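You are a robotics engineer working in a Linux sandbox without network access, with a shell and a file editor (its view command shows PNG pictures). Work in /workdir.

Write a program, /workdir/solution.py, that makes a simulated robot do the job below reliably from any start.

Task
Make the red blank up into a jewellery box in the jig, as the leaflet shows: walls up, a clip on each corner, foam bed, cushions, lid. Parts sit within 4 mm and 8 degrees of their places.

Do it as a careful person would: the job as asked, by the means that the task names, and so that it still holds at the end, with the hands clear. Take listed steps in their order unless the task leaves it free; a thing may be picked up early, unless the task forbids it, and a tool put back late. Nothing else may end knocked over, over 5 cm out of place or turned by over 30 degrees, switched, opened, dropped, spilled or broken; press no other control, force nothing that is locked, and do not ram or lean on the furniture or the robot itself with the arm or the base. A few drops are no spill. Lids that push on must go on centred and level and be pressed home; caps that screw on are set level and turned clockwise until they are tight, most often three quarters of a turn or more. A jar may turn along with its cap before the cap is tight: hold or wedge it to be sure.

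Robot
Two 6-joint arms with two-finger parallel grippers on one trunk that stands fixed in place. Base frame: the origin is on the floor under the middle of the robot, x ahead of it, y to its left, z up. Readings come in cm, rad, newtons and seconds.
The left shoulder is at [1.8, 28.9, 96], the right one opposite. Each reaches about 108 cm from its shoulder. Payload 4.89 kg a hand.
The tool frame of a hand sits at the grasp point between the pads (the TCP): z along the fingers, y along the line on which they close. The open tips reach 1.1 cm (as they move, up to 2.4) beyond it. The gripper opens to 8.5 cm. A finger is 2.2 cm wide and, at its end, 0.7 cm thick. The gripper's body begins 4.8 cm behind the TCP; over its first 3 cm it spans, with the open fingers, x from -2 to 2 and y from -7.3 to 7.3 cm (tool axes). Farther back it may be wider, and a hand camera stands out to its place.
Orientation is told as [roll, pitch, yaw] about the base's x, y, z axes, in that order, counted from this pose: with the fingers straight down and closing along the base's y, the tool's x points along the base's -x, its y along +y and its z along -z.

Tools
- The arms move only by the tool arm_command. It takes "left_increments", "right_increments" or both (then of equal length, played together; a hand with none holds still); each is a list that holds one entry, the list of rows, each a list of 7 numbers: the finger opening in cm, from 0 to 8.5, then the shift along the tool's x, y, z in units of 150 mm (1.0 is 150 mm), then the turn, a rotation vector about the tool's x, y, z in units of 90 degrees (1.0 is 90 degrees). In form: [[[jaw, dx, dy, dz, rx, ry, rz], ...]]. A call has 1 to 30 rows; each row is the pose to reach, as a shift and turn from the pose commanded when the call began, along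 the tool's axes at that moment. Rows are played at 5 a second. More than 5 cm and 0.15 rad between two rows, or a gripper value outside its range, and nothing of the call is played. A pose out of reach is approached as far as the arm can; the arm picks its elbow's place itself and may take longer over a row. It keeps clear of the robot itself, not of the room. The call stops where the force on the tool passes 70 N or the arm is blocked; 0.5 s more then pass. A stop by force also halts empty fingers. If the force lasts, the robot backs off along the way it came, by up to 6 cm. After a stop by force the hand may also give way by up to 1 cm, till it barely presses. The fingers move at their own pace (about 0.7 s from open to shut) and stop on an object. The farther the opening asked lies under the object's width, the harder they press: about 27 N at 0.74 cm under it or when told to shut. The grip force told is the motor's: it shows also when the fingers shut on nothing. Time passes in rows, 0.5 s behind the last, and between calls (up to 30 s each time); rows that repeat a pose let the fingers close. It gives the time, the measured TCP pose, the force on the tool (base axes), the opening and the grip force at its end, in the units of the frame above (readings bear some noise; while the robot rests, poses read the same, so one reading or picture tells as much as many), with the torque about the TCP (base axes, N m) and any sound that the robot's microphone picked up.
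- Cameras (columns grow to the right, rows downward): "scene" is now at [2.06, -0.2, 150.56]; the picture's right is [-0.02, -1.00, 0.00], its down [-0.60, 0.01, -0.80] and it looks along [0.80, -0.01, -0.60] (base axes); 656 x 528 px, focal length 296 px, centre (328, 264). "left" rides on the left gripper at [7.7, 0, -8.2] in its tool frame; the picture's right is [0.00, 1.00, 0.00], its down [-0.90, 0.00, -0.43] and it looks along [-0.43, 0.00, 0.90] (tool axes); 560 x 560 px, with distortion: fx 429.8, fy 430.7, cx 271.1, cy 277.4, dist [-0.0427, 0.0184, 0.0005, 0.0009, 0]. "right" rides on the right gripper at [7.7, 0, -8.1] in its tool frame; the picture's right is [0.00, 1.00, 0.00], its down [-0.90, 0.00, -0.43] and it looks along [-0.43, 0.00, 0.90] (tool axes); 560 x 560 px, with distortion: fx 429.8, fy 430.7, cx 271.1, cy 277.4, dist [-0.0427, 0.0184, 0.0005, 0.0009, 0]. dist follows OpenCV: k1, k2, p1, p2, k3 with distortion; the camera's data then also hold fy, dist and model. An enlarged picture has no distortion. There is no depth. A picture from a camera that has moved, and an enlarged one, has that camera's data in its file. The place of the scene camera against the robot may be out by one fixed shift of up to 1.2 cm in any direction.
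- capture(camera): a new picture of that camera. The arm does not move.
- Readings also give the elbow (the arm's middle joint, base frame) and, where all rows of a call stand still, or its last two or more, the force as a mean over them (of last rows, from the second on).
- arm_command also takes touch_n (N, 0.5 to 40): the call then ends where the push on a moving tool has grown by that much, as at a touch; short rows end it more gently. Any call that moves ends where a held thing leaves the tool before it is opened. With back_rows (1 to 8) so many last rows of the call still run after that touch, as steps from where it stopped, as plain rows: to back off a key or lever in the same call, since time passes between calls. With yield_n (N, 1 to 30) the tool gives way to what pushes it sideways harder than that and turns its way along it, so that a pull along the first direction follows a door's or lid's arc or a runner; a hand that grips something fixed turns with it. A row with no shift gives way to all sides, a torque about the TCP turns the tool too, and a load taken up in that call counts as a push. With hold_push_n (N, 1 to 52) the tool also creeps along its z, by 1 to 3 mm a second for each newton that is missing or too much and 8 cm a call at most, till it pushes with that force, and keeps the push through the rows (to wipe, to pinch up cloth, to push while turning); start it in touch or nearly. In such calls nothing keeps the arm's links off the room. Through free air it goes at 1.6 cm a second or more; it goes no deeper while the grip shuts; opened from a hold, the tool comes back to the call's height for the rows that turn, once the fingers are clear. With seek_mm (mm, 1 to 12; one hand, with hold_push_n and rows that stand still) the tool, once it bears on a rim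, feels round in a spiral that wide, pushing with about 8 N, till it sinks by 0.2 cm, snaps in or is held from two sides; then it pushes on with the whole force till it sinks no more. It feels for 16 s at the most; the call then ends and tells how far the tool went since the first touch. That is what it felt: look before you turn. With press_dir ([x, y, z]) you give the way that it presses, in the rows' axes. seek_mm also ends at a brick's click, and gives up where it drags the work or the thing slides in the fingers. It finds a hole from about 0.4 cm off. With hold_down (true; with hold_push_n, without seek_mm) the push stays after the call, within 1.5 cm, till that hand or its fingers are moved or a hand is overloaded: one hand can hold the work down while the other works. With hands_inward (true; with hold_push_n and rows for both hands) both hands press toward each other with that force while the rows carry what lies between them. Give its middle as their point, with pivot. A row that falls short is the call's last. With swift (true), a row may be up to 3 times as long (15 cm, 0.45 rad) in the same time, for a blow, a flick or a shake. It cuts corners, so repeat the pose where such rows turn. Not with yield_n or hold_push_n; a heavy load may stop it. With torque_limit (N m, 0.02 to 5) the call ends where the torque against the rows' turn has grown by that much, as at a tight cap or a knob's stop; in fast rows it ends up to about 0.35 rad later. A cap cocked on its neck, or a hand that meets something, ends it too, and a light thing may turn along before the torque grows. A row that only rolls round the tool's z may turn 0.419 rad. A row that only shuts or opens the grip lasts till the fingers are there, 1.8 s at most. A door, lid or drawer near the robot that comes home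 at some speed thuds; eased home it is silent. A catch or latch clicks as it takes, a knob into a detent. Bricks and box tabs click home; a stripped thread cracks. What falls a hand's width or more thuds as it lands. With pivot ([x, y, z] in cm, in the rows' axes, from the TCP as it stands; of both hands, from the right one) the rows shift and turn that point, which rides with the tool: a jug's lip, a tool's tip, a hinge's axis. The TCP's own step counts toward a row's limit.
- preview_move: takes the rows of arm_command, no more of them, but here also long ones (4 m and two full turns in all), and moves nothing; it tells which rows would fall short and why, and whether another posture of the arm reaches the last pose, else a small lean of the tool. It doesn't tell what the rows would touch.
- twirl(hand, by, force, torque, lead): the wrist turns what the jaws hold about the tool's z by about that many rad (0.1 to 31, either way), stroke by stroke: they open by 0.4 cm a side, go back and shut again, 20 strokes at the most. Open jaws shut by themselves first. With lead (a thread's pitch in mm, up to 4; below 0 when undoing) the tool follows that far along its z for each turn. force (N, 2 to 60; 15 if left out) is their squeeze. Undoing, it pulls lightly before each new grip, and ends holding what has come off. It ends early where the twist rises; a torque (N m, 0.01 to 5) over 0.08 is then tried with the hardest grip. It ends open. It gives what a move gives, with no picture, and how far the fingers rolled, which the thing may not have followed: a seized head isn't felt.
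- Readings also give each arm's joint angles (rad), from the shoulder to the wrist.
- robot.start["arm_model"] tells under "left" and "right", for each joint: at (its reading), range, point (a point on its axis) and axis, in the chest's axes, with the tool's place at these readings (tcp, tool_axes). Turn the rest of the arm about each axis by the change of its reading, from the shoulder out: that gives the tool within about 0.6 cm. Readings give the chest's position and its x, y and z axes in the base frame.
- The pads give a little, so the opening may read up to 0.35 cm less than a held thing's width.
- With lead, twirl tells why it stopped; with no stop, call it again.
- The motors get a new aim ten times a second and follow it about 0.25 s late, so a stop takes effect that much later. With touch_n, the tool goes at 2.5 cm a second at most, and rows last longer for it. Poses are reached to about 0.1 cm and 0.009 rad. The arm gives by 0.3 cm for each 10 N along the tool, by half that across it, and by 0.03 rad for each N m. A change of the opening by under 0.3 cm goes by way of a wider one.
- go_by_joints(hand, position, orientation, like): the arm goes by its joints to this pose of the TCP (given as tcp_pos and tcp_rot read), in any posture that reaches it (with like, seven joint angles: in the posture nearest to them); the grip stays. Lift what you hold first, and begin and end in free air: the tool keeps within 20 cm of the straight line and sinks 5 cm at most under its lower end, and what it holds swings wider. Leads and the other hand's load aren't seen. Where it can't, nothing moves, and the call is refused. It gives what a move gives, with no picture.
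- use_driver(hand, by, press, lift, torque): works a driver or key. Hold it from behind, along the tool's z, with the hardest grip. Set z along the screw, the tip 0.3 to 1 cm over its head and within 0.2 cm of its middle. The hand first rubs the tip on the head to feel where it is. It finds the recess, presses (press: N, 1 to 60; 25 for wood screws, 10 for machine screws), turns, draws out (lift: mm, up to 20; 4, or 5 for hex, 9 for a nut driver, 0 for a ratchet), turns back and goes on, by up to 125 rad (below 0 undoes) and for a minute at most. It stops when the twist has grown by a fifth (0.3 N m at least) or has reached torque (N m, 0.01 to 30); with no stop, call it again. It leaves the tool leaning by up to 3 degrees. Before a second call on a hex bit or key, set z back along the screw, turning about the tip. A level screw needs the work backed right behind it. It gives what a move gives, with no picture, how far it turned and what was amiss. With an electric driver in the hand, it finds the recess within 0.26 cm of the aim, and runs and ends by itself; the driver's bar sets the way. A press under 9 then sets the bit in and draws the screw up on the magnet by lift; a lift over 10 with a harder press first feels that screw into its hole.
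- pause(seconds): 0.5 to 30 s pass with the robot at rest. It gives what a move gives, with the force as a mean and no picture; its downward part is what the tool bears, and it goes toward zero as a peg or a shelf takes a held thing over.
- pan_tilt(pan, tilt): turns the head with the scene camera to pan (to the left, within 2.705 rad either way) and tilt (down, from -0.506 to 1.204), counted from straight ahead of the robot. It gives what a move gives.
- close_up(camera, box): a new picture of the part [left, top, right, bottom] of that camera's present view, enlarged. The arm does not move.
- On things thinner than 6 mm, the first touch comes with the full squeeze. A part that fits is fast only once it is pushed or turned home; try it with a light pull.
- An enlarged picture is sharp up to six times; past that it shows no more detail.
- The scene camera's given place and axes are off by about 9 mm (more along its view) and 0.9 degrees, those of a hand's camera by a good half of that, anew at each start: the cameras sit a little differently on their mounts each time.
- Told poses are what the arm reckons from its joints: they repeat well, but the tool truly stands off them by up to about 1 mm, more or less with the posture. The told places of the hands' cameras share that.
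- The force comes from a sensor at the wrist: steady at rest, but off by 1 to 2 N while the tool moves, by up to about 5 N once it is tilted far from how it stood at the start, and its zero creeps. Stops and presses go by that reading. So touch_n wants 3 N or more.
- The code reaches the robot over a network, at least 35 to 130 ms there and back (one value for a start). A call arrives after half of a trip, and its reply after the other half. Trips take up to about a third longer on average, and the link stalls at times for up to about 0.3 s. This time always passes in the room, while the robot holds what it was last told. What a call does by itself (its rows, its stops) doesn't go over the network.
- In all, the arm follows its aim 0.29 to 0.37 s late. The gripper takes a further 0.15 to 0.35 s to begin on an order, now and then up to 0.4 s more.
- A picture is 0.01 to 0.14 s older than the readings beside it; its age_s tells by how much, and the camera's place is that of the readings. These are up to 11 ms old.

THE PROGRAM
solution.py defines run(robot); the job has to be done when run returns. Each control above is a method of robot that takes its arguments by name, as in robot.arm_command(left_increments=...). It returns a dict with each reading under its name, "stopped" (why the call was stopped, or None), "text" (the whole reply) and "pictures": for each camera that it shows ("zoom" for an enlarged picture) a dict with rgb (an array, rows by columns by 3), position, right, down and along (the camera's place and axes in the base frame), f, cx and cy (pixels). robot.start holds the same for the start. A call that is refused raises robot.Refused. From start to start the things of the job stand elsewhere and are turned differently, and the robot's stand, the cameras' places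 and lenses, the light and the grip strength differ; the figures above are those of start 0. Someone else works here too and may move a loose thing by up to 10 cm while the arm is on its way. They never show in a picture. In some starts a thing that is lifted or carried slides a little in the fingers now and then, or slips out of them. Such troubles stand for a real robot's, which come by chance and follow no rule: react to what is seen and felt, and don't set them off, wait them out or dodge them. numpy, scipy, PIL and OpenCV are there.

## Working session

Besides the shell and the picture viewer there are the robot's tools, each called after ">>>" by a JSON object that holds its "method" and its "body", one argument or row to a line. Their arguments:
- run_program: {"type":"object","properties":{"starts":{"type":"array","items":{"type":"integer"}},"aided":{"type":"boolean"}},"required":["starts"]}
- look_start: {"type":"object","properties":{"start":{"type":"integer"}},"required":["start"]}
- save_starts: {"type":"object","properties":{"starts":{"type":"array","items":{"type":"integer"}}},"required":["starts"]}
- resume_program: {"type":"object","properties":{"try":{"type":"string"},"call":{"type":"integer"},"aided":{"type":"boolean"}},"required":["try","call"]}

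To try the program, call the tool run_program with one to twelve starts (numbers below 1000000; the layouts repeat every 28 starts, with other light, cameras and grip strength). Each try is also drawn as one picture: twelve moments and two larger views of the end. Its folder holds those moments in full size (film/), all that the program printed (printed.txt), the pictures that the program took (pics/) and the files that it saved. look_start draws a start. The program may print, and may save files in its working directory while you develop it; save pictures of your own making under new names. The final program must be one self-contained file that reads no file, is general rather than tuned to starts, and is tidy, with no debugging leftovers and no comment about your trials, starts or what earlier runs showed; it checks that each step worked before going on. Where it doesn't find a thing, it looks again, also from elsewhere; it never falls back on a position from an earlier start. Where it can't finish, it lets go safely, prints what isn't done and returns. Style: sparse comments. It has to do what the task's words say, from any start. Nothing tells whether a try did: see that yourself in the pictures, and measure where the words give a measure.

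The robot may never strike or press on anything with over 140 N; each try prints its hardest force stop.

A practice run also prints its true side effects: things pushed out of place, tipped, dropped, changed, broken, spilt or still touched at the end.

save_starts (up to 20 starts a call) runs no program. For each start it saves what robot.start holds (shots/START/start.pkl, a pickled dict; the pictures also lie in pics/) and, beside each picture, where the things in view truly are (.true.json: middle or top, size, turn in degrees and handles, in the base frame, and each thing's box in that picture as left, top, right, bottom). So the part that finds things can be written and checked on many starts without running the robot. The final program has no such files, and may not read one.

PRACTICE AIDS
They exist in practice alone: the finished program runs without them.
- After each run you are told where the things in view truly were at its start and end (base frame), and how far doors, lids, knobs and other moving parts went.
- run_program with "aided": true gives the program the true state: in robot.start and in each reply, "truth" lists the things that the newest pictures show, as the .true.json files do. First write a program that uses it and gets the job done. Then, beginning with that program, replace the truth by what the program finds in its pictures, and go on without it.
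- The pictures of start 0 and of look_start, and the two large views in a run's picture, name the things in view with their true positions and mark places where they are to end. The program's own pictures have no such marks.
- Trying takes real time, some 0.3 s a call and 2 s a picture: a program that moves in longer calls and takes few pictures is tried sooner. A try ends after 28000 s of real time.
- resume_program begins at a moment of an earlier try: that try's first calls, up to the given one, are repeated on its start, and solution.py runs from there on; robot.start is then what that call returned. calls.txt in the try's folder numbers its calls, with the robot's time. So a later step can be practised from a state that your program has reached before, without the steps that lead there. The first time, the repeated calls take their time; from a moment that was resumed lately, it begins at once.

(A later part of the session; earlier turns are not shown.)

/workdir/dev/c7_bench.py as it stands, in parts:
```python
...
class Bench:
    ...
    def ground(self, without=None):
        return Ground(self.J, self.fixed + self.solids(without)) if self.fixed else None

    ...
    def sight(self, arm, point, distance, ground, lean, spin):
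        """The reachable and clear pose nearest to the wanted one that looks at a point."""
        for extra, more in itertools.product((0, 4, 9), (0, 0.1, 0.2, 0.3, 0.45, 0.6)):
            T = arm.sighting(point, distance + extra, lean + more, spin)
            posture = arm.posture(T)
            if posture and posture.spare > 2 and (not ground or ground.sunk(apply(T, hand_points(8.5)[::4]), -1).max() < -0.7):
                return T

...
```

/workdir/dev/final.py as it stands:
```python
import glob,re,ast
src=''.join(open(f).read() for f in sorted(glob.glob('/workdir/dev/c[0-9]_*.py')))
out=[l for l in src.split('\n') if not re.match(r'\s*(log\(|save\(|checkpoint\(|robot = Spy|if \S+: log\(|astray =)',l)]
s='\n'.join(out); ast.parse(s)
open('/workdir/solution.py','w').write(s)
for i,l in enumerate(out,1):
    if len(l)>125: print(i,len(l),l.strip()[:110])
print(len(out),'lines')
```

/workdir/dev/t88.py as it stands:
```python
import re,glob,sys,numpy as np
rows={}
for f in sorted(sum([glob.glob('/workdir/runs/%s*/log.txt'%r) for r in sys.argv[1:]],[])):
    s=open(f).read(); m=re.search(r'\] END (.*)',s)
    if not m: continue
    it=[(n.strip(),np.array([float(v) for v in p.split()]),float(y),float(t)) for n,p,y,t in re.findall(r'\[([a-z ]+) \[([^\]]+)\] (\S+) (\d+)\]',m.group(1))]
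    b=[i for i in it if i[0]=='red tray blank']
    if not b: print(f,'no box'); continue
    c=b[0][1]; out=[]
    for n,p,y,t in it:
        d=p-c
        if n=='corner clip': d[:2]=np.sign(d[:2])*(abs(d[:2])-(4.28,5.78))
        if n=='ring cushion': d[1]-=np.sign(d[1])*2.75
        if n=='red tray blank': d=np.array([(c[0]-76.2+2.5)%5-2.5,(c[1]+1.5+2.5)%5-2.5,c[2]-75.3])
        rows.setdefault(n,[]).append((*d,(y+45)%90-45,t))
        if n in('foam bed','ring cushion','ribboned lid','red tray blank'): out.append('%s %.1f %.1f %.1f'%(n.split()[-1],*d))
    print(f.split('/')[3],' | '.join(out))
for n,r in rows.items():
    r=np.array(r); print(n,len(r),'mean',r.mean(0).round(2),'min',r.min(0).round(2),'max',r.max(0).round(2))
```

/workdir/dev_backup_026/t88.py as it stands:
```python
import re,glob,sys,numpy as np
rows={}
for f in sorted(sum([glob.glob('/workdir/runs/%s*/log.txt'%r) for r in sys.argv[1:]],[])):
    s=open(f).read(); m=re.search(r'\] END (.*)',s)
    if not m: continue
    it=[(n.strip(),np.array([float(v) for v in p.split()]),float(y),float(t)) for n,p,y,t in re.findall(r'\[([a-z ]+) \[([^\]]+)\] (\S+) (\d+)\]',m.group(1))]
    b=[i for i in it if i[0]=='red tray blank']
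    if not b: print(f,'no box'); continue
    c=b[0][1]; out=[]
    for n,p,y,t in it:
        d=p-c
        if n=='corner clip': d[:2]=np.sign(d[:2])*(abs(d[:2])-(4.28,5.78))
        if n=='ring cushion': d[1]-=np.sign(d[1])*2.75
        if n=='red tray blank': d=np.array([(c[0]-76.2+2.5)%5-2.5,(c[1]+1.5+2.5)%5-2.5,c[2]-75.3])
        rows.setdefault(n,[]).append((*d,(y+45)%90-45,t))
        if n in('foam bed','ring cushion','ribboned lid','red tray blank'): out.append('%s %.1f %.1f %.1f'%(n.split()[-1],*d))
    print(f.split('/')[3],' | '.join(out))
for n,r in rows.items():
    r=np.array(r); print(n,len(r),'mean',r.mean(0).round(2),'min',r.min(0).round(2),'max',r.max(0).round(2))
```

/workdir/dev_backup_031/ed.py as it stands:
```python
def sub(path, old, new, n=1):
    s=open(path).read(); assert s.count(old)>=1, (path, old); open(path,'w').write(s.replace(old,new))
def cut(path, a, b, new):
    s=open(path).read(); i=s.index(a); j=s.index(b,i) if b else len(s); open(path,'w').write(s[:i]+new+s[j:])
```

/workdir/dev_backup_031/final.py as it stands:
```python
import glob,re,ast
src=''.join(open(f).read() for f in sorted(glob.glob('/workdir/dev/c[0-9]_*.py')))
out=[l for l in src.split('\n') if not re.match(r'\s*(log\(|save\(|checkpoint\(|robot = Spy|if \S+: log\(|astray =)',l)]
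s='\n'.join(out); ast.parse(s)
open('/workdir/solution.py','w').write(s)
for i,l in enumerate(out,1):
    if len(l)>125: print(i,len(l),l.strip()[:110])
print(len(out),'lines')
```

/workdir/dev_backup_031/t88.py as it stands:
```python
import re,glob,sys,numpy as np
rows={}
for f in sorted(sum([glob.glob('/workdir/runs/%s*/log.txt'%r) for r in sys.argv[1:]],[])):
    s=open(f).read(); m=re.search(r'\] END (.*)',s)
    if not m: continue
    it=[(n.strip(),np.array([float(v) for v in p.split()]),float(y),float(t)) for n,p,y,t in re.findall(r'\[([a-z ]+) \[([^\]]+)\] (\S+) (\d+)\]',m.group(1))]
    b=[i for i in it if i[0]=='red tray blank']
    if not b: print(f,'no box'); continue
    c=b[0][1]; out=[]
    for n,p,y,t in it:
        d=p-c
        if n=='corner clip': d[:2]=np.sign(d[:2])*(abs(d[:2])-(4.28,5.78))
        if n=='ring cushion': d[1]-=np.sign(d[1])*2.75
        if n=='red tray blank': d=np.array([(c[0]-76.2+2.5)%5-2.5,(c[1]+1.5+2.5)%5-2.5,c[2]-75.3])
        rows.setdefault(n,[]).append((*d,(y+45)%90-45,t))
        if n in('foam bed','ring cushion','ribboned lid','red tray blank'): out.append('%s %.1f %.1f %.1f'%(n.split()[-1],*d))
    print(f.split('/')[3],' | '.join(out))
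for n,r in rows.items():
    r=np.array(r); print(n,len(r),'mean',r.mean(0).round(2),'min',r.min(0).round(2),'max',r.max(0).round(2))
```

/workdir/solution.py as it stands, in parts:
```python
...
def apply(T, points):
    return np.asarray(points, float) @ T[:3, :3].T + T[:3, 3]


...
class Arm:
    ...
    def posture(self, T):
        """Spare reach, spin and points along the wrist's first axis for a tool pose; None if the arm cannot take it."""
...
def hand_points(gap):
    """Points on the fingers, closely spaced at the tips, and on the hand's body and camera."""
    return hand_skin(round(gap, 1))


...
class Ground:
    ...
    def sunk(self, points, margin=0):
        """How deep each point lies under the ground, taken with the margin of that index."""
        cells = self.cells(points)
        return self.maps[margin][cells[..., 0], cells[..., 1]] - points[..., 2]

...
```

>>> {"method": "run_program", "body": {
  "starts": [361,200,417,396,411,409,419,404,413,400],
  "aided": true
}}

```text
start 361: the program ran to its end; ended at 1256 s after 538 calls; force stops 0; side effects: none; picture: runs/032_start361/film.png
truly, at the start (base frame, cm): red tray blank middle [79.2, 19.0, 77.1], turned -90.0 degrees; corner clip middle [69.6, -34.2, 75.2], turned 171.0 degrees; corner clip middle [82.5, -22.6, 75.2], turned 110.0 degrees; corner clip middle [87.3, -31.4, 75.2], turned -61.0 degrees; corner clip middle [97.0, -24.8, 73.8], turned -27.0 degrees; foam bed middle [79.2, -32.5, 75.2], turned -90.0 degrees; ring cushion middle [76.4, -15.1, 75.7], turned -142.0 degrees; ring cushion middle [96.5, 2.4, 75.8], turned 39.0 degrees; ribboned lid middle [82.7, 39.6, 76.1], turned -36.0 degrees; red tray blank near wall middle [72.7, 19.0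, 77.1], turned to -0.0 degrees (shut 90.0, open 0.0); red tray blank left wall middle [79.2, 27.0, 77.1], turned to -0.0 degrees (shut 90.0, open 0.0); red tray blank right wall middle [79.2, 11.0, 77.1], turned to -0.0 degrees (shut 90.0, open 0.0); red tray blank far wall middle [85.7, 19.0, 77.1], turned to -0.0 degrees (shut 90.0, open 0.0); plywood board middle [79.2, 1.0, 75.0], turned -90.0 degrees; front left blank near short wall middle [93.5, 30.7, 73.1], turned to 0.0 degrees (shut 0.0, open 90.0); forming jig middle [81.2, -1.5, 75.7], turned -90.0 degrees
truly, at the end (base frame, cm): red tray blank middle [81.3, -1.4, 75.3], turned -90.0 degrees; ribboned lid middle [81.2, -1.5, 79.0], turned 90.0 degrees; kitchen scale middle [30.0, -62.6, 72.9], turned 180.0 degrees
truly, parts that move: red tray blank near wall turns from 90 (shut) to 0 (open) degrees: -0 at the start, -0 to 89.2 on the way, 85.3 at the end; red tray blank left wall turns from 90 (shut) to 0 (open) degrees: -0 at the start, -0 to 90.2 on the way, 88.9 at the end; red tray blank right wall turns from 90 (shut) to 0 (open) degrees: -0 at the start, -0 to 90.1 on the way, 85.9 at the end; red tray blank far wall turns from 90 (shut) to 0 (open) degrees: -0 at the start, -0 to 89.8 on the way, 88.6 at the end; front left blank near short wall turns from 0 (shut) to 90 (open) degrees: 0 at the start, 0 to 0 on the way, 0 at the end; front right blank near short wall turns from 0 (shut) to 90 (open) degrees: 0 at the start, 0 to 0 on the way, 0 at the end; front right blank right long wall turns from 0 (shut) to 90 (open) degrees: 0 at the start, 0 to 0 on the way, 0 at the end; kitchen scale tare button slides from 0 (shut) to 2 (open) mm: -0 at the start, -0 to -0 on the way, -0 at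 the end
The box is made up.

start 200: the program ran to its end; ended at 1457 s after 610 calls; force stops 0; side effects: none; picture: runs/032_start200/film.png
truly, at the start (base frame, cm): red tray blank middle [79.2, 19.0, 77.1], turned -90.0 degrees; corner clip middle [88.7, -31.6, 75.2], turned 1.0 degrees; corner clip middle [81.4, -24.8, 75.2], turned 73.0 degrees; corner clip middle [95.1, -5.2, 74.4], turned -129.0 degrees; foam bed middle [75.9, -39.8, 75.2], turned 32.0 degrees; ring cushion middle [88.8, -16.5, 75.7], turned 103.0 degrees; ring cushion middle [70.2, -20.6, 75.7], turned -92.0 degrees; ribboned lid middle [81.5, 44.8, 75.9], turned 133.0 degrees; red tray blank near wall middle [72.7, 19.0, 77.1], turned to -0.0 degrees (shut 90.0, open 0.0); red tray blank left wall middle [79.2, 27.0, 77.1], turned to -0.0 degrees (shut 90.0, open 0.0); red tray blank right wall middle [79.2, 11.0, 77.1], turned to -0.0 degrees (shut 90.0, open 0.0); red tray blank far wall middle [85.7, 19.0, 77.1], turned to -0.0 degrees (shut 90.0, open 0.0)
truly, at the end (base frame, cm): red tray blank middle [81.3, -1.5, 75.3], turned -90.0 degrees; corner clip middle [76.9, 4.3, 77.7], turned 90.0 degrees; ribboned lid middle [81.2, -1.5, 79.0], turned -90.0 degrees; kitchen scale middle [30.0, -62.6, 72.9], turned 180.0 degrees
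truly, parts that move: red tray blank near wall turns from 90 (shut) to 0 (open) degrees: -0 at the start, -0 to 89.5 on the way, 85.4 at the end; red tray blank left wall turns from 90 (shut) to 0 (open) degrees: -0 at the start, -0 to 89.2 on the way, 88.6 at the end; red tray blank right wall turns from 90 (shut) to 0 (open) degrees: -0 at the start, -0 to 90.3 on the way, 86.1 at the end; red tray blank far wall turns from 90 (shut) to 0 (open) degrees: -0 at the start, -0 to 90.8 on the way, 88.5 at the end; front right blank near short wall turns from 0 (shut) to 90 (open) degrees: 0 at the start, 0 to 0 on the way, 0 at the end; front right blank right long wall turns from 0 (shut) to 90 (open) degrees: 0 at the start, 0 to 0 on the way, 0 at the end; front left blank near short wall turns from 0 (shut) to 90 (open) degrees: 0 at the start, 0 to 0 on the way, 0 at the end; kitchen scale tare button slides from 0 (shut) to 2 (open) mm: -0 at the start, -0 to -0 on the way, -0 at the end
The box is made up.

start 417: the program ran to its end; ended at 1292 s after 545 calls; force stops 0; side effects: none; picture: runs/032_start417/film.png
truly, at the start (base frame, cm): red tray blank middle [79.2, 19.0, 77.1], turned -90.0 degrees; corner clip middle [69.6, -34.2, 75.2], turned 171.0 degrees; corner clip middle [82.5, -22.6, 75.2], turned 110.0 degrees; corner clip middle [87.3, -31.4, 75.2], turned -61.0 degrees; corner clip middle [97.0, -24.8, 73.8], turned -27.0 degrees; foam bed middle [79.2, -32.5, 75.2], turned -90.0 degrees; ring cushion middle [76.4, -15.1, 75.7], turned -142.0 degrees; ring cushion middle [96.5, 2.4, 75.8], turned 39.0 degrees; ribboned lid middle [82.7, 39.6, 76.1], turned -36.0 degrees; red tray blank near wall middle [72.7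, 19.0, 77.1], turned to -0.0 degrees (shut 90.0, open 0.0); red tray blank left wall middle [79.2, 27.0, 77.1], turned to -0.0 degrees (shut 90.0, open 0.0); red tray blank right wall middle [79.2, 11.0, 77.1], turned to -0.0 degrees (shut 90.0, open 0.0); red tray blank far wall middle [85.7, 19.0, 77.1], turned to -0.0 degrees (shut 90.0, open 0.0); forming jig middle [81.2, -1.5, 75.7], turned -90.0 degrees; plywood board middle [79.2, 1.0, 75.0], turned -90.0 degrees
truly, at the end (base frame, cm): red tray blank middle [81.3, -1.5, 75.3], turned -90.0 degrees; ring cushion middle [81.2, -4.3, 76.7], turned 91.0 degrees; ribboned lid middle [81.2, -1.5, 79.0], turned 90.0 degrees; kitchen scale middle [30.0, -62.6, 72.9], turned 180.0 degrees
truly, parts that move: red tray blank near wall turns from 90 (shut) to 0 (open) degrees: -0 at the start, -0 to 90 on the way, 86.6 at the end; red tray blank left wall turns from 90 (shut) to 0 (open) degrees: -0 at the start, -0 to 91 on the way, 89 at the end; red tray blank right wall turns from 90 (shut) to 0 (open) degrees: -0 at the start, -0 to 88.3 on the way, 85.9 at the end; red tray blank far wall turns from 90 (shut) to 0 (open) degrees: -0 at the start, -0 to 89.2 on the way, 87.3 at the end; front right blank right long wall turns from 0 (shut) to 90 (open) degrees: 0 at the start, 0 to 0 on the way, 0 at the end; front right blank near short wall turns from 0 (shut) to 90 (open) degrees: 0 at the start, 0 to 0 on the way, 0 at the end; kitchen scale tare button slides from 0 (shut) to 2 (open) mm: -0 at the start, -0 to -0 on the way, -0 at the end; front left blank near short wall turns from 0 (shut) to 90 (open) degrees: 0 at the start, 0 to 0 on the way, 0 at the end
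The box is made up.

start 396: the program ran to its end; ended at 1552 s after 628 calls; force stops 0; side effects: none; picture: runs/032_start396/film.png
truly, at the start (base frame, cm): red tray blank middle [79.2, 19.0, 77.1], turned -90.0 degrees; corner clip middle [88.7, -31.6, 75.2], turned 1.0 degrees; corner clip middle [81.4, -24.8, 75.2], turned 73.0 degrees; corner clip middle [97.7, 5.4, 73.8], turned -75.0 degrees; corner clip middle [95.1, -5.2, 74.4], turned -129.0 degrees; foam bed middle [75.9, -39.8, 75.2], turned 32.0 degrees; ring cushion middle [88.8, -16.5, 75.7], turned 103.0 degrees; ring cushion middle [70.2, -20.6, 75.7], turned -92.0 degrees; ribboned lid middle [81.5, 44.8, 75.9], turned 133.0 degrees; red tray blank near wall middle [72.7, 19.0, 77.1], turned to -0.0 degrees (shut 90.0, open 0.0); red tray blank left wall middle [79.2, 27.0, 77.1], turned to -0.0 degrees (shut 90.0, open 0.0); red tray blank right wall middle [79.2, 11.0, 77.1], turned to -0.0 degrees (shut 90.0, open 0.0); red tray blank far wall middle [85.7, 19.0, 77.1], turned to -0.0 degrees (shut 90.0, open 0.0); plywood board middle [79.2, 1.0, 75.0], turned -90.0 degrees; forming jig middle [81.2, -1.5, 75.7], turned -90.0 degrees; front left blank near short wall middle [93.5, 30.6, 73.1], turned to 0.0 degrees (shut 0.0, open 90.0)
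truly, at the end (base frame, cm): red tray blank middle [81.3, -1.5, 75.3], turned -90.0 degrees; corner clip middle [76.9, -7.3, 77.7], turned 180.0 degrees; ribboned lid middle [81.2, -1.6, 79.0], turned -90.0 degrees; kitchen scale middle [30.0, -62.6, 72.9], turned 180.0 degrees
truly, parts that move: red tray blank near wall turns from 90 (shut) to 0 (open) degrees: -0 at the start, -0 to 89.9 on the way, 85.7 at the end; red tray blank left wall turns from 90 (shut) to 0 (open) degrees: -0 at the start, -0 to 90 on the way, 89 at the end; red tray blank right wall turns from 90 (shut) to 0 (open) degrees: -0 at the start, -0 to 88.7 on the way, 85.9 at the end; red tray blank far wall turns from 90 (shut) to 0 (open) degrees: -0 at the start, -0 to 89.3 on the way, 88.3 at the end; front left blank near short wall turns from 0 (shut) to 90 (open) degrees: 0 at the start, 0 to 0 on the way, 0 at the end; front right blank near short wall turns from 0 (shut) to 90 (open) degrees: 0 at the start, 0 to 0 on the way, 0 at the end; front right blank right long wall turns from 0 (shut) to 90 (open) degrees: 0 at the start, 0 to 0 on the way, 0 at the end; front left blank left long wall turns from 0 (shut) to 90 (open) degrees: 0 at the start, 0 to 0 on the way, 0 at the end
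The box is made up.

start 411: the program ran to its end; ended at 1462 s after 602 calls; force stops 1, the hardest at 70 N; side effects: none; picture: runs/032_start411/film.png
truly, at the start (base frame, cm): red tray blank middle [74.2, 9.0, 77.1], turned -90.0 degrees; corner clip middle [63.5, -8.1, 75.2], turned -9.0 degrees; corner clip middle [90.0, -4.9, 73.5], turned 172.0 degrees; corner clip middle [86.8, -13.2, 74.0], turned 84.0 degrees; corner clip middle [70.8, -28.4, 75.2], turned -49.0 degrees; foam bed middle [77.2, -43.0, 75.2], turned 149.0 degrees; ring cushion middle [89.5, -27.7, 75.5], turned 58.0 degrees; ring cushion middle [64.2, -44.2, 75.7], turned 34.0 degrees; ribboned lid middle [82.3, 32.4, 75.8], turned -83.0 degrees; red tray blank left wall middle [74.2, 17.0, 77.1], turned to -0.0 degrees (shut 90.0, open 0.0); red tray blank near wall middle [67.7, 9.0, 77.1], turned to -0.0 degrees (shut 90.0, open 0.0); red tray blank far wall middle [80.7, 9.0, 77.1], turned to -0.0 degrees (shut 90.0, open 0.0); red tray blank right wall middle [74.2, 1.0, 77.1], turned to -0.0 degrees (shut 90.0, open 0.0); front left blank near short wall middle [88.5, 20.6, 73.1], turned to 0.0 degrees (shut 0.0, open 90.0); forming jig middle [76.2, -11.5, 75.7], turned -90.0 degrees; plywood board middle [74.2, -9.0, 75.0], turned -90.0 degrees
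truly, at the end (base frame, cm): red tray blank middle [76.3, -11.5, 75.3], turned -90.0 degrees; corner clip middle [80.5, -17.3, 77.7], turned -90.0 degrees; ribboned lid middle [76.2, -11.5, 79.0], turned 90.0 degrees
truly, parts that move: red tray blank left wall turns from 90 (shut) to 0 (open) degrees: -0 at the start, -0 to 90.6 on the way, 88.3 at the end; red tray blank near wall turns from 90 (shut) to 0 (open) degrees: -0 at the start, -0 to 90 on the way, 86.4 at the end; red tray blank far wall turns from 90 (shut) to 0 (open) degrees: -0 at the start, -0 to 89.6 on the way, 87.5 at the end; red tray blank right wall turns from 90 (shut) to 0 (open) degrees: -0 at the start, -0 to 88.7 on the way, 86.8 at the end; front left blank near short wall turns from 0 (shut) to 90 (open) degrees: 0 at the start, 0 to 0 on the way, 0 at the end; front right blank near short wall turns from 0 (shut) to 90 (open) degrees: 0 at the start, 0 to 0 on the way, 0 at the end; front right blank right long wall turns from 0 (shut) to 90 (open) degrees: 0 at the start, 0 to 0 on the way, 0 at the end; front left blank left long wall turns from 0 (shut) to 90 (open) degrees: 0 at the start, 0 to 0 on the way, 0 at the end
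The box is made up.

start 409: the program ran to its end; ended at 1359 s after 580 calls; force stops 0; side effects: none; picture: runs/032_start409/film.png
truly, at the start (base frame, cm): red tray blank middle [79.2, 14.0, 77.1], turned -90.0 degrees; corner clip middle [95.6, -23.8, 74.0], turned 19.0 degrees; corner clip middle [68.1, -31.2, 74.4], turned -177.0 degrees; corner clip middle [80.6, -18.2, 75.2], turned 104.0 degrees; corner clip middle [90.7, -17.2, 74.1], turned 20.0 degrees; foam bed middle [80.4, -40.8, 75.2], turned 83.0 degrees; ring cushion middle [67.9, -12.7, 75.7], turned 168.0 degrees; ring cushion middle [88.5, -23.9, 75.7], turned 161.0 degrees; ribboned lid middle [76.6, 36.9, 76.1], turned 2.0 degrees; red tray blank near wall middle [72.7, 14.0, 77.1], turned to -0.0 degrees (shut 90.0, open 0.0); red tray blank left wall middle [79.2, 22.0, 77.1], turned to -0.0 degrees (shut 90.0, open 0.0); red tray blank far wall middle [85.7, 14.0, 77.1], turned to -0.0 degrees (shut 90.0, open 0.0); red tray blank right wall middle [79.2, 6.0, 77.1], turned to -0.0 degrees (shut 90.0, open 0.0); front left blank near short wall middle [93.5, 25.6, 73.1], turned to 0.0 degrees (shut 0.0, open 90.0)
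truly, at the end (base frame, cm): red tray blank middle [81.3, -6.5, 75.3], turned -90.0 degrees; ribboned lid middle [81.2, -6.5, 79.0], turned -90.0 degrees; kitchen scale middle [30.0, -67.6, 72.9], turned 180.0 degrees
truly, parts that move: red tray blank near wall turns from 90 (shut) to 0 (open) degrees: -0 at the start, -0 to 91.9 on the way, 85.4 at the end; red tray blank left wall turns from 90 (shut) to 0 (open) degrees: -0 at the start, -0 to 89.9 on the way, 87.4 at the end; red tray blank far wall turns from 90 (shut) to 0 (open) degrees: -0 at the start, -0 to 89.7 on the way, 88.6 at the end; red tray blank right wall turns from 90 (shut) to 0 (open) degrees: -0 at the start, -0 to 88.1 on the way, 87.4 at the end; front left blank near short wall turns from 0 (shut) to 90 (open) degrees: 0 at the start, 0 to 0 on the way, 0 at the end; front right blank near short wall turns from 0 (shut) to 90 (open) degrees: 0 at the start, 0 to 0 on the way, 0 at the end; front right blank right long wall turns from 0 (shut) to 90 (open) degrees: 0 at the start, 0 to 0 on the way, 0 at the end; kitchen scale tare button slides from 0 (shut) to 2 (open) mm: -0 at the start, -0 to -0 on the way, -0 at the end
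The box is made up.

start 419: the program ran to its end; ended at 1415 s after 602 calls; force stops 0; side effects: none; picture: runs/032_start419/film.png
truly, at the start (base frame, cm): red tray blank middle [84.2, 4.0, 77.1], turned -90.0 degrees; corner clip middle [90.5, -28.7, 75.2], turned 27.0 degrees; corner clip middle [97.8, -29.0, 74.0], turned -3.0 degrees; corner clip middle [73.1, -10.7, 75.2], turned -2.0 degrees; corner clip middle [76.1, -30.0, 75.2], turned -109.0 degrees; foam bed middle [83.6, -51.5, 75.2], turned 91.0 degrees; ring cushion middle [99.5, -7.3, 74.5], turned 107.0 degrees; ring cushion middle [97.7, -35.1, 75.9], turned -66.0 degrees; ribboned lid middle [90.7, 26.0, 75.9], turned 123.0 degrees; red tray blank near wall middle [77.7, 4.0, 77.1], turned to -0.0 degrees (shut 90.0, open 0.0); red tray blank left wall middle [84.2, 12.0, 77.1], turned to -0.0 degrees (shut 90.0, open 0.0); red tray blank far wall middle [90.7, 4.0, 77.1], turned to -0.0 degrees (shut 90.0, open 0.0); red tray blank right wall middle [84.2, -4.0, 77.1], turned to -0.0 degrees (shut 90.0, open 0.0)
truly, at the end (base frame, cm): red tray blank middle [86.3, -16.5, 75.3], turned -90.0 degrees; ribboned lid middle [86.2, -16.5, 79.0], turned -90.0 degrees; kitchen scale tare button middle [29.5, -69.0, 73.9], slid to -0.0 (shut 0.0, open 0.2)
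truly, parts that move: red tray blank near wall turns from 90 (shut) to 0 (open) degrees: -0 at the start, -0 to 89.6 on the way, 85.4 at the end; red tray blank left wall turns from 90 (shut) to 0 (open) degrees: -0 at the start, -0 to 90.8 on the way, 88.3 at the end; red tray blank far wall turns from 90 (shut) to 0 (open) degrees: -0 at the start, -0 to 90.3 on the way, 88.6 at the end; red tray blank right wall turns from 90 (shut) to 0 (open) degrees: -0 at the start, -0 to 87.8 on the way, 86.3 at the end; front right blank near short wall turns from 0 (shut) to 90 (open) degrees: 0 at the start, 0 to 0 on the way, 0 at the end; front right blank right long wall turns from 0 (shut) to 90 (open) degrees: -0 at the start, -0 to -0 on the way, -0 at the end; front left blank near short wall turns from 0 (shut) to 90 (open) degrees: 0 at the start, 0 to 0 on the way, 0 at the end; front left blank left long wall turns from 0 (shut) to 90 (open) degrees: 0 at the start, 0 to 0 on the way, 0 at the end
The box is made up.

start 404: the program ran to its end; ended at 1507 s after 622 calls; force stops 0; side effects: none; picture: runs/032_start404/film.png
truly, at the start (base frame, cm): red tray blank middle [84.2, 14.0, 77.1], turned -90.0 degrees; corner clip middle [100.9, -9.6, 74.0], turned 75.0 degrees; corner clip middle [101.0, -26.2, 74.0], turned 89.0 degrees; corner clip middle [76.0, 3.5, 75.2], turned -138.0 degrees; corner clip middle [78.1, -44.1, 75.2], turned 8.0 degrees; foam bed middle [88.1, -36.8, 75.2], turned -16.0 degrees; ring cushion middle [75.6, -33.4, 75.7], turned 43.0 degrees; ring cushion middle [74.1, -14.4, 75.7], turned -20.0 degrees; ribboned lid middle [81.1, 36.7, 76.1], turned 172.0 degrees; red tray blank near wall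 middle [77.7, 14.0, 77.1], turned to -0.0 degrees (shut 90.0, open 0.0); red tray blank left wall middle [84.2, 22.0, 77.1], turned to -0.0 degrees (shut 90.0, open 0.0); red tray blank right wall middle [84.2, 6.0, 77.1], turned to -0.0 degrees (shut 90.0, open 0.0); red tray blank far wall middle [90.7, 14.0, 77.1], turned to -0.0 degrees (shut 90.0, open 0.0); plywood board middle [84.2, -4.0, 75.0], turned -90.0 degrees; front left blank near short wall middle [98.5, 25.6, 73.1], turned to 0.0 degrees (shut 0.0, open 90.0); forming jig middle [86.2, -6.5, 75.7], turned -90.0 degrees
truly, at the end (base frame, cm): red tray blank middle [86.3, -6.5, 75.3], turned -90.0 degrees; corner clip middle [90.5, -0.8, 77.7], turned 0.0 degrees; corner clip middle [81.9, -12.3, 77.7], turned -180.0 degrees; ribboned lid middle [86.2, -6.6, 79.0], turned -90.0 degrees; kitchen scale tare button middle [29.5, -59.0, 73.9], slid to -0.0 (shut 0.0, open 0.2); kitchen scale middle [35.0, -67.6, 72.9], turned 180.0 degrees
truly, parts that move: red tray blank near wall turns from 90 (shut) to 0 (open) degrees: -0 at the start, -0 to 89.9 on the way, 86.2 at the end; red tray blank left wall turns from 90 (shut) to 0 (open) degrees: -0 at the start, -0 to 90.6 on the way, 88.9 at the end; red tray blank right wall turns from 90 (shut) to 0 (open) degrees: -0 at the start, -0 to 87.9 on the way, 85.7 at the end; red tray blank far wall turns from 90 (shut) to 0 (open) degrees: -0 at the start, -0 to 89.6 on the way, 87.7 at the end; front left blank near short wall turns from 0 (shut) to 90 (open) degrees: 0 at the start, 0 to 0 on the way, 0 at the end; front right blank near short wall turns from 0 (shut) to 90 (open) degrees: 0 at the start, 0 to 0 on the way, 0 at the end; front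 right blank right long wall turns from 0 (shut) to 90 (open) degrees: 0 at the start, 0 to 0 on the way, 0 at the end; front left blank left long wall turns from 0 (shut) to 90 (open) degrees: 0 at the start, 0 to 0 on the way, 0 at the end
The box is made up.

start 413: the program ran to its end; ended at 1346 s after 567 calls; force stops 1, the hardest at 70 N; side effects: none; picture: runs/032_start413/film.png
truly, at the start (base frame, cm): red tray blank middle [84.2, -1.0, 77.1], turned -90.0 degrees; corner clip middle [96.9, -37.2, 74.5], turned 125.0 degrees; corner clip middle [90.1, -40.8, 75.2], turned -40.0 degrees; corner clip middle [73.9, -13.2, 75.2], turned 145.0 degrees; corner clip middle [74.4, -49.9, 75.2], turned -61.0 degrees; foam bed middle [81.8, -62.0, 74.9], turned 85.0 degrees; ring cushion middle [75.4, -22.8, 75.7], turned -160.0 degrees; ring cushion middle [93.8, -48.5, 75.7], turned -157.0 degrees; ribboned lid middle [85.3, 20.1, 76.1], turned 171.0 degrees; red tray blank near wall middle [77.7, -1.0, 77.1], turned to -0.0 degrees (shut 90.0, open 0.0); red tray blank left wall middle [84.2, 7.0, 77.1], turned to -0.0 degrees (shut 90.0, open 0.0); red tray blank right wall middle [84.2, -9.0, 77.1], turned to -0.0 degrees (shut 90.0, open 0.0)
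truly, at the end (base frame, cm): red tray blank middle [86.3, -21.5, 75.3], turned -90.0 degrees; corner clip middle [90.5, -27.3, 77.7], turned -90.0 degrees; ring cushion middle [86.1, -18.7, 76.7], turned 91.0 degrees; ribboned lid middle [86.3, -21.5, 79.0], turned -90.0 degrees
truly, parts that move: red tray blank near wall turns from 90 (shut) to 0 (open) degrees: -0 at the start, -0 to 89 on the way, 86.7 at the end; red tray blank left wall turns from 90 (shut) to 0 (open) degrees: -0 at the start, -0 to 89.2 on the way, 88.7 at the end; red tray blank right wall turns from 90 (shut) to 0 (open) degrees: -0 at the start, -0 to 88.2 on the way, 86 at the end; red tray blank far wall turns from 90 (shut) to 0 (open) degrees: -0 at the start, -0 to 88.8 on the way, 87.2 at the end; front right blank near short wall turns from 0 (shut) to 90 (open) degrees: 0 at the start, 0 to 0 on the way, 0 at the end; front right blank right long wall turns from 0 (shut) to 90 (open) degrees: 0 at the start, 0 to 0 on the way, 0 at the end; front left blank near short wall turns from 0 (shut) to 90 (open) degrees: 0 at the start, 0 to 0 on the way, 0 at the end; front left blank left long wall turns from 0 (shut) to 90 (open) degrees: 0 at the start, 0 to 0 on the way, 0 at the end
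The box is made up.

start 400: the program ran to its end; ended at 1304 s after 551 calls; force stops 0; side effects: none; picture: runs/032_start400/film.png
truly, at the start (base frame, cm): red tray blank middle [84.2, 9.0, 77.1], turned -90.0 degrees; corner clip middle [75.6, -13.7, 75.2], turned 25.0 degrees; corner clip middle [97.1, -10.7, 74.6], turned 102.0 degrees; corner clip middle [72.9, -22.1, 74.1], turned -26.0 degrees; corner clip middle [95.0, -36.9, 75.2], turned 66.0 degrees; foam bed middle [78.1, -43.5, 75.2], turned -155.0 degrees; ring cushion middle [79.7, -30.5, 75.7], turned 100.0 degrees; ring cushion middle [99.2, -29.6, 75.8], turned -51.0 degrees; ribboned lid middle [90.2, 29.2, 76.1], turned -154.0 degrees; red tray blank near wall middle [77.7, 9.0, 77.1], turned to -0.0 degrees (shut 90.0, open 0.0); forming jig middle [86.2, -11.5, 75.7], turned -90.0 degrees; red tray blank left wall middle [84.2, 17.0, 77.1], turned to -0.0 degrees (shut 90.0, open 0.0); plywood board middle [84.2, -9.0, 75.0], turned -90.0 degrees
truly, at the end (base frame, cm): red tray blank middle [86.3, -11.5, 75.3], turned -90.0 degrees; corner clip middle [81.9, -5.8, 77.7], turned 90.0 degrees; ribboned lid middle [86.2, -11.6, 79.0], turned -90.0 degrees; kitchen scale tare button middle [29.5, -64.0, 73.9], slid to -0.0 (shut 0.0, open 0.2); kitchen scale middle [35.0, -72.6, 72.9], turned 180.0 degrees
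truly, parts that move: red tray blank near wall turns from 90 (shut) to 0 (open) degrees: -0 at the start, -0 to 90 on the way, 86.6 at the end; red tray blank left wall turns from 90 (shut) to 0 (open) degrees: -0 at the start, -0 to 89.8 on the way, 88.9 at the end; red tray blank right wall turns from 90 (shut) to 0 (open) degrees: -0 at the start, -0 to 88.1 on the way, 85.9 at the end; red tray blank far wall turns from 90 (shut) to 0 (open) degrees: -0 at the start, -0 to 90.1 on the way, 87.6 at the end; front right blank near short wall turns from 0 (shut) to 90 (open) degrees: 0 at the start, 0 to 0 on the way, 0 at the end; front right blank right long wall turns from 0 (shut) to 90 (open) degrees: 0 at the start, 0 to 0 on the way, 0 at the end; front left blank near short wall turns from 0 (shut) to 90 (open) degrees: 0 at the start, 0 to 0 on the way, 0 at the end; front left blank left long wall turns from 0 (shut) to 90 (open) degrees: 0 at the start, 0 to 0 on the way, 0 at the end
The box is made up.
```

```bash
cd /workdir/runs; grep -c "leant\|hardest press\|arm was blocked" 032_*/log.txt; cd /workdir/dev; python3 t88.py 032; cd /workdir/runs; grep -h "left the tool\|ASTRAY\|FAILED\|thud" 032_*/log.txt | cut -c1-220 | head -30; grep -c "left the tool" 032_*/log.txt
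```

```text
032_start200/log.txt:0
032_start361/log.txt:0
032_start396/log.txt:0
032_start400/log.txt:0
032_start404/log.txt:0
032_start409/log.txt:0
032_start411/log.txt:0
032_start413/log.txt:0
032_start417/log.txt:0
032_start419/log.txt:0
032_start200 blank 0.1 0.0 0.0 | bed -0.1 0.0 0.9 | cushion -0.1 -0.0 1.4 | cushion -0.2 -0.0 1.4 | lid -0.1 0.0 3.7
032_start361 blank 0.1 0.1 0.0 | bed -0.1 -0.1 0.9 | cushion -0.1 -0.1 1.4 | cushion -0.1 0.0 1.4 | lid -0.1 -0.1 3.7
032_start396 blank 0.1 0.0 0.0 | bed -0.1 0.0 0.9 | cushion -0.2 0.1 1.4 | cushion -0.2 0.0 1.4 | lid -0.1 -0.1 3.7
032_start400 blank 0.1 0.0 0.0 | bed -0.1 0.0 0.9 | cushion -0.2 -0.1 1.4 | cushion -0.1 -0.1 1.4 | lid -0.1 -0.1 3.7
032_start404 blank 0.1 0.0 0.0 | bed -0.2 -0.1 0.9 | cushion -0.2 0.0 1.4 | cushion -0.2 -0.2 1.4 | lid -0.1 -0.1 3.7
032_start409 blank 0.1 0.0 0.0 | bed -0.1 -0.1 0.9 | cushion -0.1 -0.1 1.4 | cushion -0.2 -0.1 1.4 | lid -0.1 0.0 3.7
032_start411 blank 0.1 0.0 0.0 | bed -0.1 -0.1 0.9 | cushion -0.1 -0.2 1.4 | cushion -0.1 -0.1 1.4 | lid -0.1 0.0 3.7
032_start413 blank 0.1 0.0 0.0 | bed -0.1 0.1 0.9 | cushion -0.2 0.1 1.4 | cushion -0.1 0.1 1.4 | lid 0.0 0.0 3.7
032_start417 blank 0.1 0.0 0.0 | bed -0.1 -0.1 0.9 | cushion -0.2 -0.1 1.4 | cushion -0.1 -0.0 1.4 | lid -0.1 0.0 3.7
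032_start419 blank 0.1 0.0 0.0 | bed -0.1 0.0 0.9 | cushion -0.2 0.1 1.4 | cushion 0.0 0.1 1.4 | lid -0.1 0.0 3.7
red tray blank 10 mean [0.1  0.01 0.   0.   0.  ] min [0.1 0.  0.  0.  0. ] max [0.1 0.1 0.  0.  0. ]
corner clip 39 mean [-0.09 -0.04  2.4   0.    0.  ] min [-0.12 -0.18  2.4   0.    0.  ] max [0.02 0.02 2.4  0.   0.  ]
foam bed 10 mean [-0.11 -0.04  0.9   0.    0.  ] min [-0.2 -0.1  0.9  0.   0. ] max [-0.1  0.1  0.9  0.   0. ]
ring cushion 20 mean [-0.14 -0.03  1.4   0.2   0.  ] min [-0.2  -0.25  1.4  -1.    0.  ] max [0.   0.15 1.4  1.   0.  ]
ribboned lid 10 mean [-0.09 -0.04  3.7   0.    0.  ] min [-0.1 -0.1  3.7  0.   0. ] max [0.  0.  3.7 0.  0. ]
[122 424s]    right [87.97 -23.13 82.76] [0.402 0.039 -0.34] F [-0.1 -0.9 0.2] gap 0.86 0.0 stopped in row 12 (right hand): the held thing left the tool; the commanded pose is now the mea []
[428 1188s]    right [85.04 -33.17 82.6] [0.046 0.009 -0.016] F [-1.8 -1.8 -1.0] gap 0.96 0.0 stopped in row 12 (right hand): the held thing left the tool; the commanded pose is now the mea []
[121 426s]    right [84.63 -17.59 83.95] [-0.758 0.182 1.012] F [-0.7 -0.4 0.0] gap 0.0 31.7 stopped in row 17 (right hand): the held thing left the tool; the commanded pose is now the mea []
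[462 1285s]    right [85.56 -23.9 82.9] [0.009 -0.003 -0.005] F [0.2 -0.6 -1.0] gap 0.96 0.1 stopped in row 11 (right hand): the held thing left the tool; the commanded pose is now the mea []
032_start200/log.txt:0
032_start361/log.txt:0
032_start396/log.txt:0
032_start400/log.txt:0
032_start404/log.txt:0
032_start409/log.txt:1
032_start411/log.txt:0
032_start413/log.txt:1
032_start417/log.txt:1
032_start419/log.txt:1
```

View /workdir/runs/032_start417/film.png

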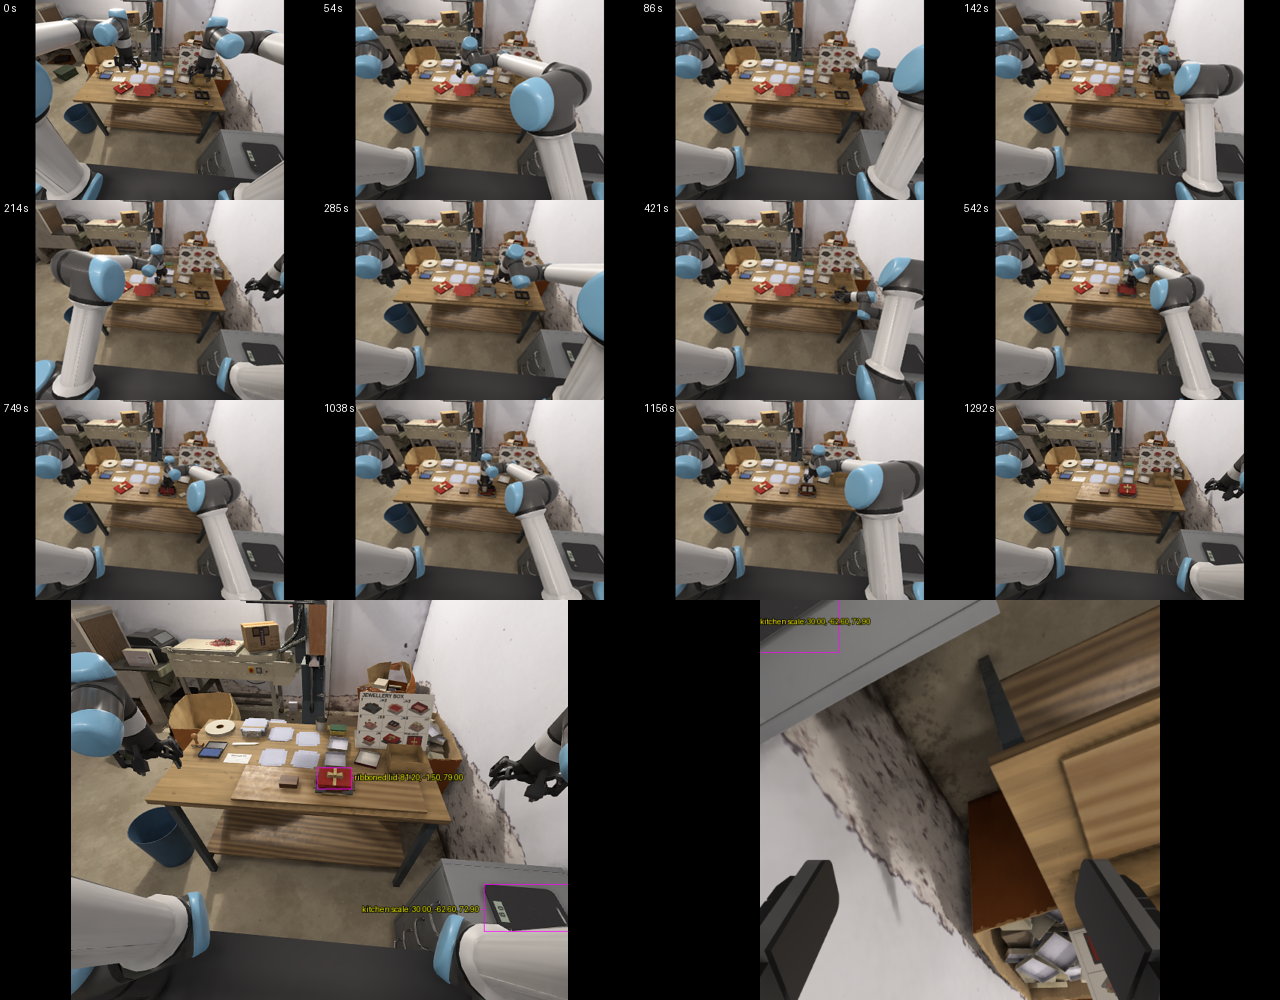

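```bash
cd /workdir/runs; for s in 409 413 417 419; do echo == $s; grep -B3 -A4 "left the tool" 032_start$s/log.txt | cut -c1-200; done; cd /workdir/dev; python3 final.py; cd /workdir; grep -n "log(\|save(\|checkpoint\|Spy\|truth\|open(\|pickle\|astray\|walls(" solution.py; python3 -m pyflakes solution.py 2>&1 | head; python3 -c "
import importlib.util
sp=importlib.util.spec_from_file_location('s','/workdir/solution.py'); m=importlib.util.module_from_spec(sp); sp.loader.exec_module(m); print(m.run)"; grep -n "#" solution.py | cut -c1-170
```

```text
== 409
[113 392s] plan 21.473 right False [2.0 -24.0 0.97] width 1.6  leans [0.138 1.021] strains [0.339 0.113] risk 3.178
[118 413s] take clip [2.777 0.966] [-0.012 0.003 -0.0] [ERR [-0.07 0.03 0.14] 90 20.0]
[121 420s] gripped 1.6 1.64 [0.9 -0.8 2.1]
[122 424s]    right [87.97 -23.13 82.76] [0.402 0.039 -0.34] F [-0.1 -0.9 0.2] gap 0.86 0.0 stopped in row 12 (right hand): the held thing left the tool; the commanded pose is now the mea []
[134 455s] inspect clip [8.479 -11.962 0.7] [[5.377 0.921 91] [5.223 0.916 90]] [ERR [0.01 0.06 0.1] 90 -124.0]
[134 472s] plan 11.642 right False [-9.0 -12.0 0.12] width 0.72  leans [0.547 1.047] strains [2.518 0.901] risk 3.892
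[140 492s] take clip [2.9 0.273] [-0.011 -0.036 -0.006] [ERR [-0.0 0.02 0.09] 90 -124.0]
[146 508s] inspect clip [8.318 -11.937 0.529] [[5.622 0.921 91] [2.477 0.915 93]] [ERR [0.0 0.05 0.09] 90 -124.0]
== 413
[422 1177s] plan 0.503 right True [0.012 0.013 1.12] width 1.8  leans [0.173 0.0] strains [0.315 0.126] risk 0.315
[424 1182s] take foam bed [3.515 0.898] [0.007 -0.016 0.003] [ERR [0.03 -0.0 -0.0] 10 85.0]
[427 1186s] gripped 1.8 1.8 [-2.0 -1.1 -0.2]
[428 1188s]    right [85.04 -33.17 82.6] [0.046 0.009 -0.016] F [-1.8 -1.8 -1.0] gap 0.96 0.0 stopped in row 12 (right hand): the held thing left the tool; the commanded pose is now the mea []
[429 1193s]    travel 0.32 0.002
[438 1210s] inspect foam bed [-1.83 -28.176 0.7] [[4.83 0.868 0] [4.837 0.866 1]] [ERR [0.09 -0.08 -0.05] 0 87.0]
[438 1211s] plan 0.436 right True [0.012 0.013 1.12] width 1.8  leans [0.004 0.0] strains [0.31 0.126] risk 0.31
[440 1216s] take foam bed [3.721 0.888] [0.012 -0.005 0.001] [ERR [0.1 -0.09 -0.05] 0 87.0]
== 417
[112 394s] plan 23.676 right False [-10.0 -9.0 0.52] width 0.784 rough leans [0.721 0.856] strains [2.517 0.105] risk 6.401
[117 415s] take clip [7.96 0.945] [-0.016 0.014 -0.001] [ERR [-0.05 0.04 0.12] 180 -27.0]
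[120 420s] gripped 0.784 0.71 [-0.6 0.8 1.2]
[121 426s]    right [84.63 -17.59 83.95] [-0.758 0.182 1.012] F [-0.7 -0.4 0.0] gap 0.0 31.7 stopped in row 17 (right hand): the held thing left the tool; the commanded pose is now the mea []
[134 460s] inspect clip [10.394 -15.075 0.7] [[4.499 0.914 92] [2.976 0.89 93]] [ERR [0.04 0.02 0.01] 90 129.0]
[134 476s] plan 15.393 right False [-8.0 -20.0 0.52] width 0.72  leans [0.029 0.0] strains [0.517 0.136] risk 2.217
[139 492s] take clip [8.518 0.975] [-0.011 -0.025 0.001] [ERR [0.03 -0.01 0.01] 90 129.0]
[142 496s] gripped 0.72 0.69 [-0.3 -0.3 0.3]
== 419
[456 1271s] plan 0.248 right True [-0.008 -0.017 1.12] width 1.8  leans [0.022 0.0] strains [0.111 0.136] risk 0.111
[458 1277s] take foam bed [3.467 0.835] [-0.006 0.02 -0.0] [ERR [0.02 -0.01 0.08] 0 91.0]
[461 1282s] gripped 1.8 1.8 [0.2 -0.6 0.0]
[462 1285s]    right [85.56 -23.9 82.9] [0.009 -0.003 -0.005] F [0.2 -0.6 -1.0] gap 0.96 0.1 stopped in row 11 (right hand): the held thing left the tool; the commanded pose is now the mea []
[472 1305s] inspect foam bed [-1.072 -25.3 0.7] [[5.103 0.826 1] [5.044 0.828 1]] [ERR [0.04 0.02 0.06] 0 91.0]
[472 1305s] plan 0.248 right True [-0.008 -0.017 1.12] width 1.8  leans [0.016 0.0] strains [0.111 0.136] risk 0.111
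[474 1311s] take foam bed [3.743 0.839] [-0.005 0.004 -0.001] [ERR [0.03 0.03 0.06] 0 91.0]
[477 1315s] gripped 1.8 1.8 [0.6 -0.2 0.1]
1139 127 if posture and posture.spare > 2 and (not ground or ground.sunk(apply(T, hand_points(8.5)[::4]), -1).max() < -
1821 lines
458:        view.cache[blur] = np.log(cv2.GaussianBlur(view.rgb.astype(np.float32), (0, 0), blur) + 14)
1592:    def raise_walls(self):
python3.13: No module named pyflakes
<function run at 0x7f61b3721bc0>
16:# Lengths are in cm, angles in rad; a pose is a 4 x 4 matrix in the base frame.
89:# ---------------------------------------------------------------- arms and cameras
245:# ---------------------------------------------------------------- shapes
373:# Heights over the jig's plate.
425:# The blank's base, and its hinges: each with x along the crease and y along the flat wall.
447:# In the jig's frame: the jig with its board and the blank's stand, and the back of the bench, which the hands avoid.
453:# ---------------------------------------------------------------- fitting shapes to pictures
571:# ---------------------------------------------------------------- finding things
763:# ---------------------------------------------------------------- the bench
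922:# ---------------------------------------------------------------- grasps
1065:# ---------------------------------------------------------------- looking and handling
1067:# Places in the jig's frame that each hand looks down on to search the bench.
1130:        # Rows are relative, so small errors would add up unless the aim is reset at rest.
1185:        # A cushion's top and bottom look alike; one on its side has most likely rolled away from the jig.
1195:        # The hunt only shifts the outline; its size depends on where the camera sits along its view.
1325:        # One view hardly tells a clip's shift sideways from a slide down; only the slide is likely.
1370:                # A part is easiest to right with its top toward the arm; a clip that stands like a roof, with it sideways.
1483:# ---------------------------------------------------------------- the job
1487:# How a kind of part may be gripped, and the ways to lay it down on the way, each with what is then still to do.
1545:        # The wall springs back: bent this far, it carries the base about level.
1720:            # The walls' spring works the box up out of the jig unless it is pressed home again.
```

```bash
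cd /workdir/dev; cat > /tmp/p.py <<'E'
import sys; sys.path.insert(0,'/workdir/dev')
from ed import *
sub('c7_bench.py', '''            posture = arm.posture(T)
            if posture and posture.spare > 2 and (not ground or ground.sunk(apply(T, hand_points(8.5)[::4]), -1).max() < -0.7):
''', '''            posture, hand = arm.posture(T), apply(T, hand_points(8.5)[::4])
            if posture and posture.spare > 2 and (not ground or ground.sunk(hand, -1).max() < -0.7):
''')
E
python3 /tmp/p.py; python3 final.py; cp /workdir/solution.py /workdir/dev/solution_033.txt; md5sum /workdir/solution.py; cat t95.py
```

```text
1821 lines
c167ae0780a1faf43db956b0790f9d39  /workdir/solution.py
import cv2,numpy as np,glob,json,os,sys
run='/workdir/runs/'+sys.argv[1]
lo,hi=(int(sys.argv[2]),int(sys.argv[3])) if len(sys.argv)>3 else (0,10**6)
fs=sorted(glob.glob(run+'/pics/*_zoom.png'),key=lambda f:int(os.path.basename(f).split('_')[0]))
ims=[]; size=int(sys.argv[4]) if len(sys.argv)>4 else 100; cols=1700//size
for f in fs:
    n=int(os.path.basename(f).split('_')[0])
    if not lo<=n<=hi: continue
    im=cv2.resize(cv2.imread(f),(size,size),interpolation=cv2.INTER_AREA)
    cv2.putText(im,str(n),(2,12),0,0.42,(0,255,255),1); ims.append(im)
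while len(ims)%cols: ims.append(ims[0]*0)
cv2.imwrite('/workdir/v/a.png',np.vstack([np.hstack(ims[i:i+cols]) for i in range(0,len(ims),cols)]))
```

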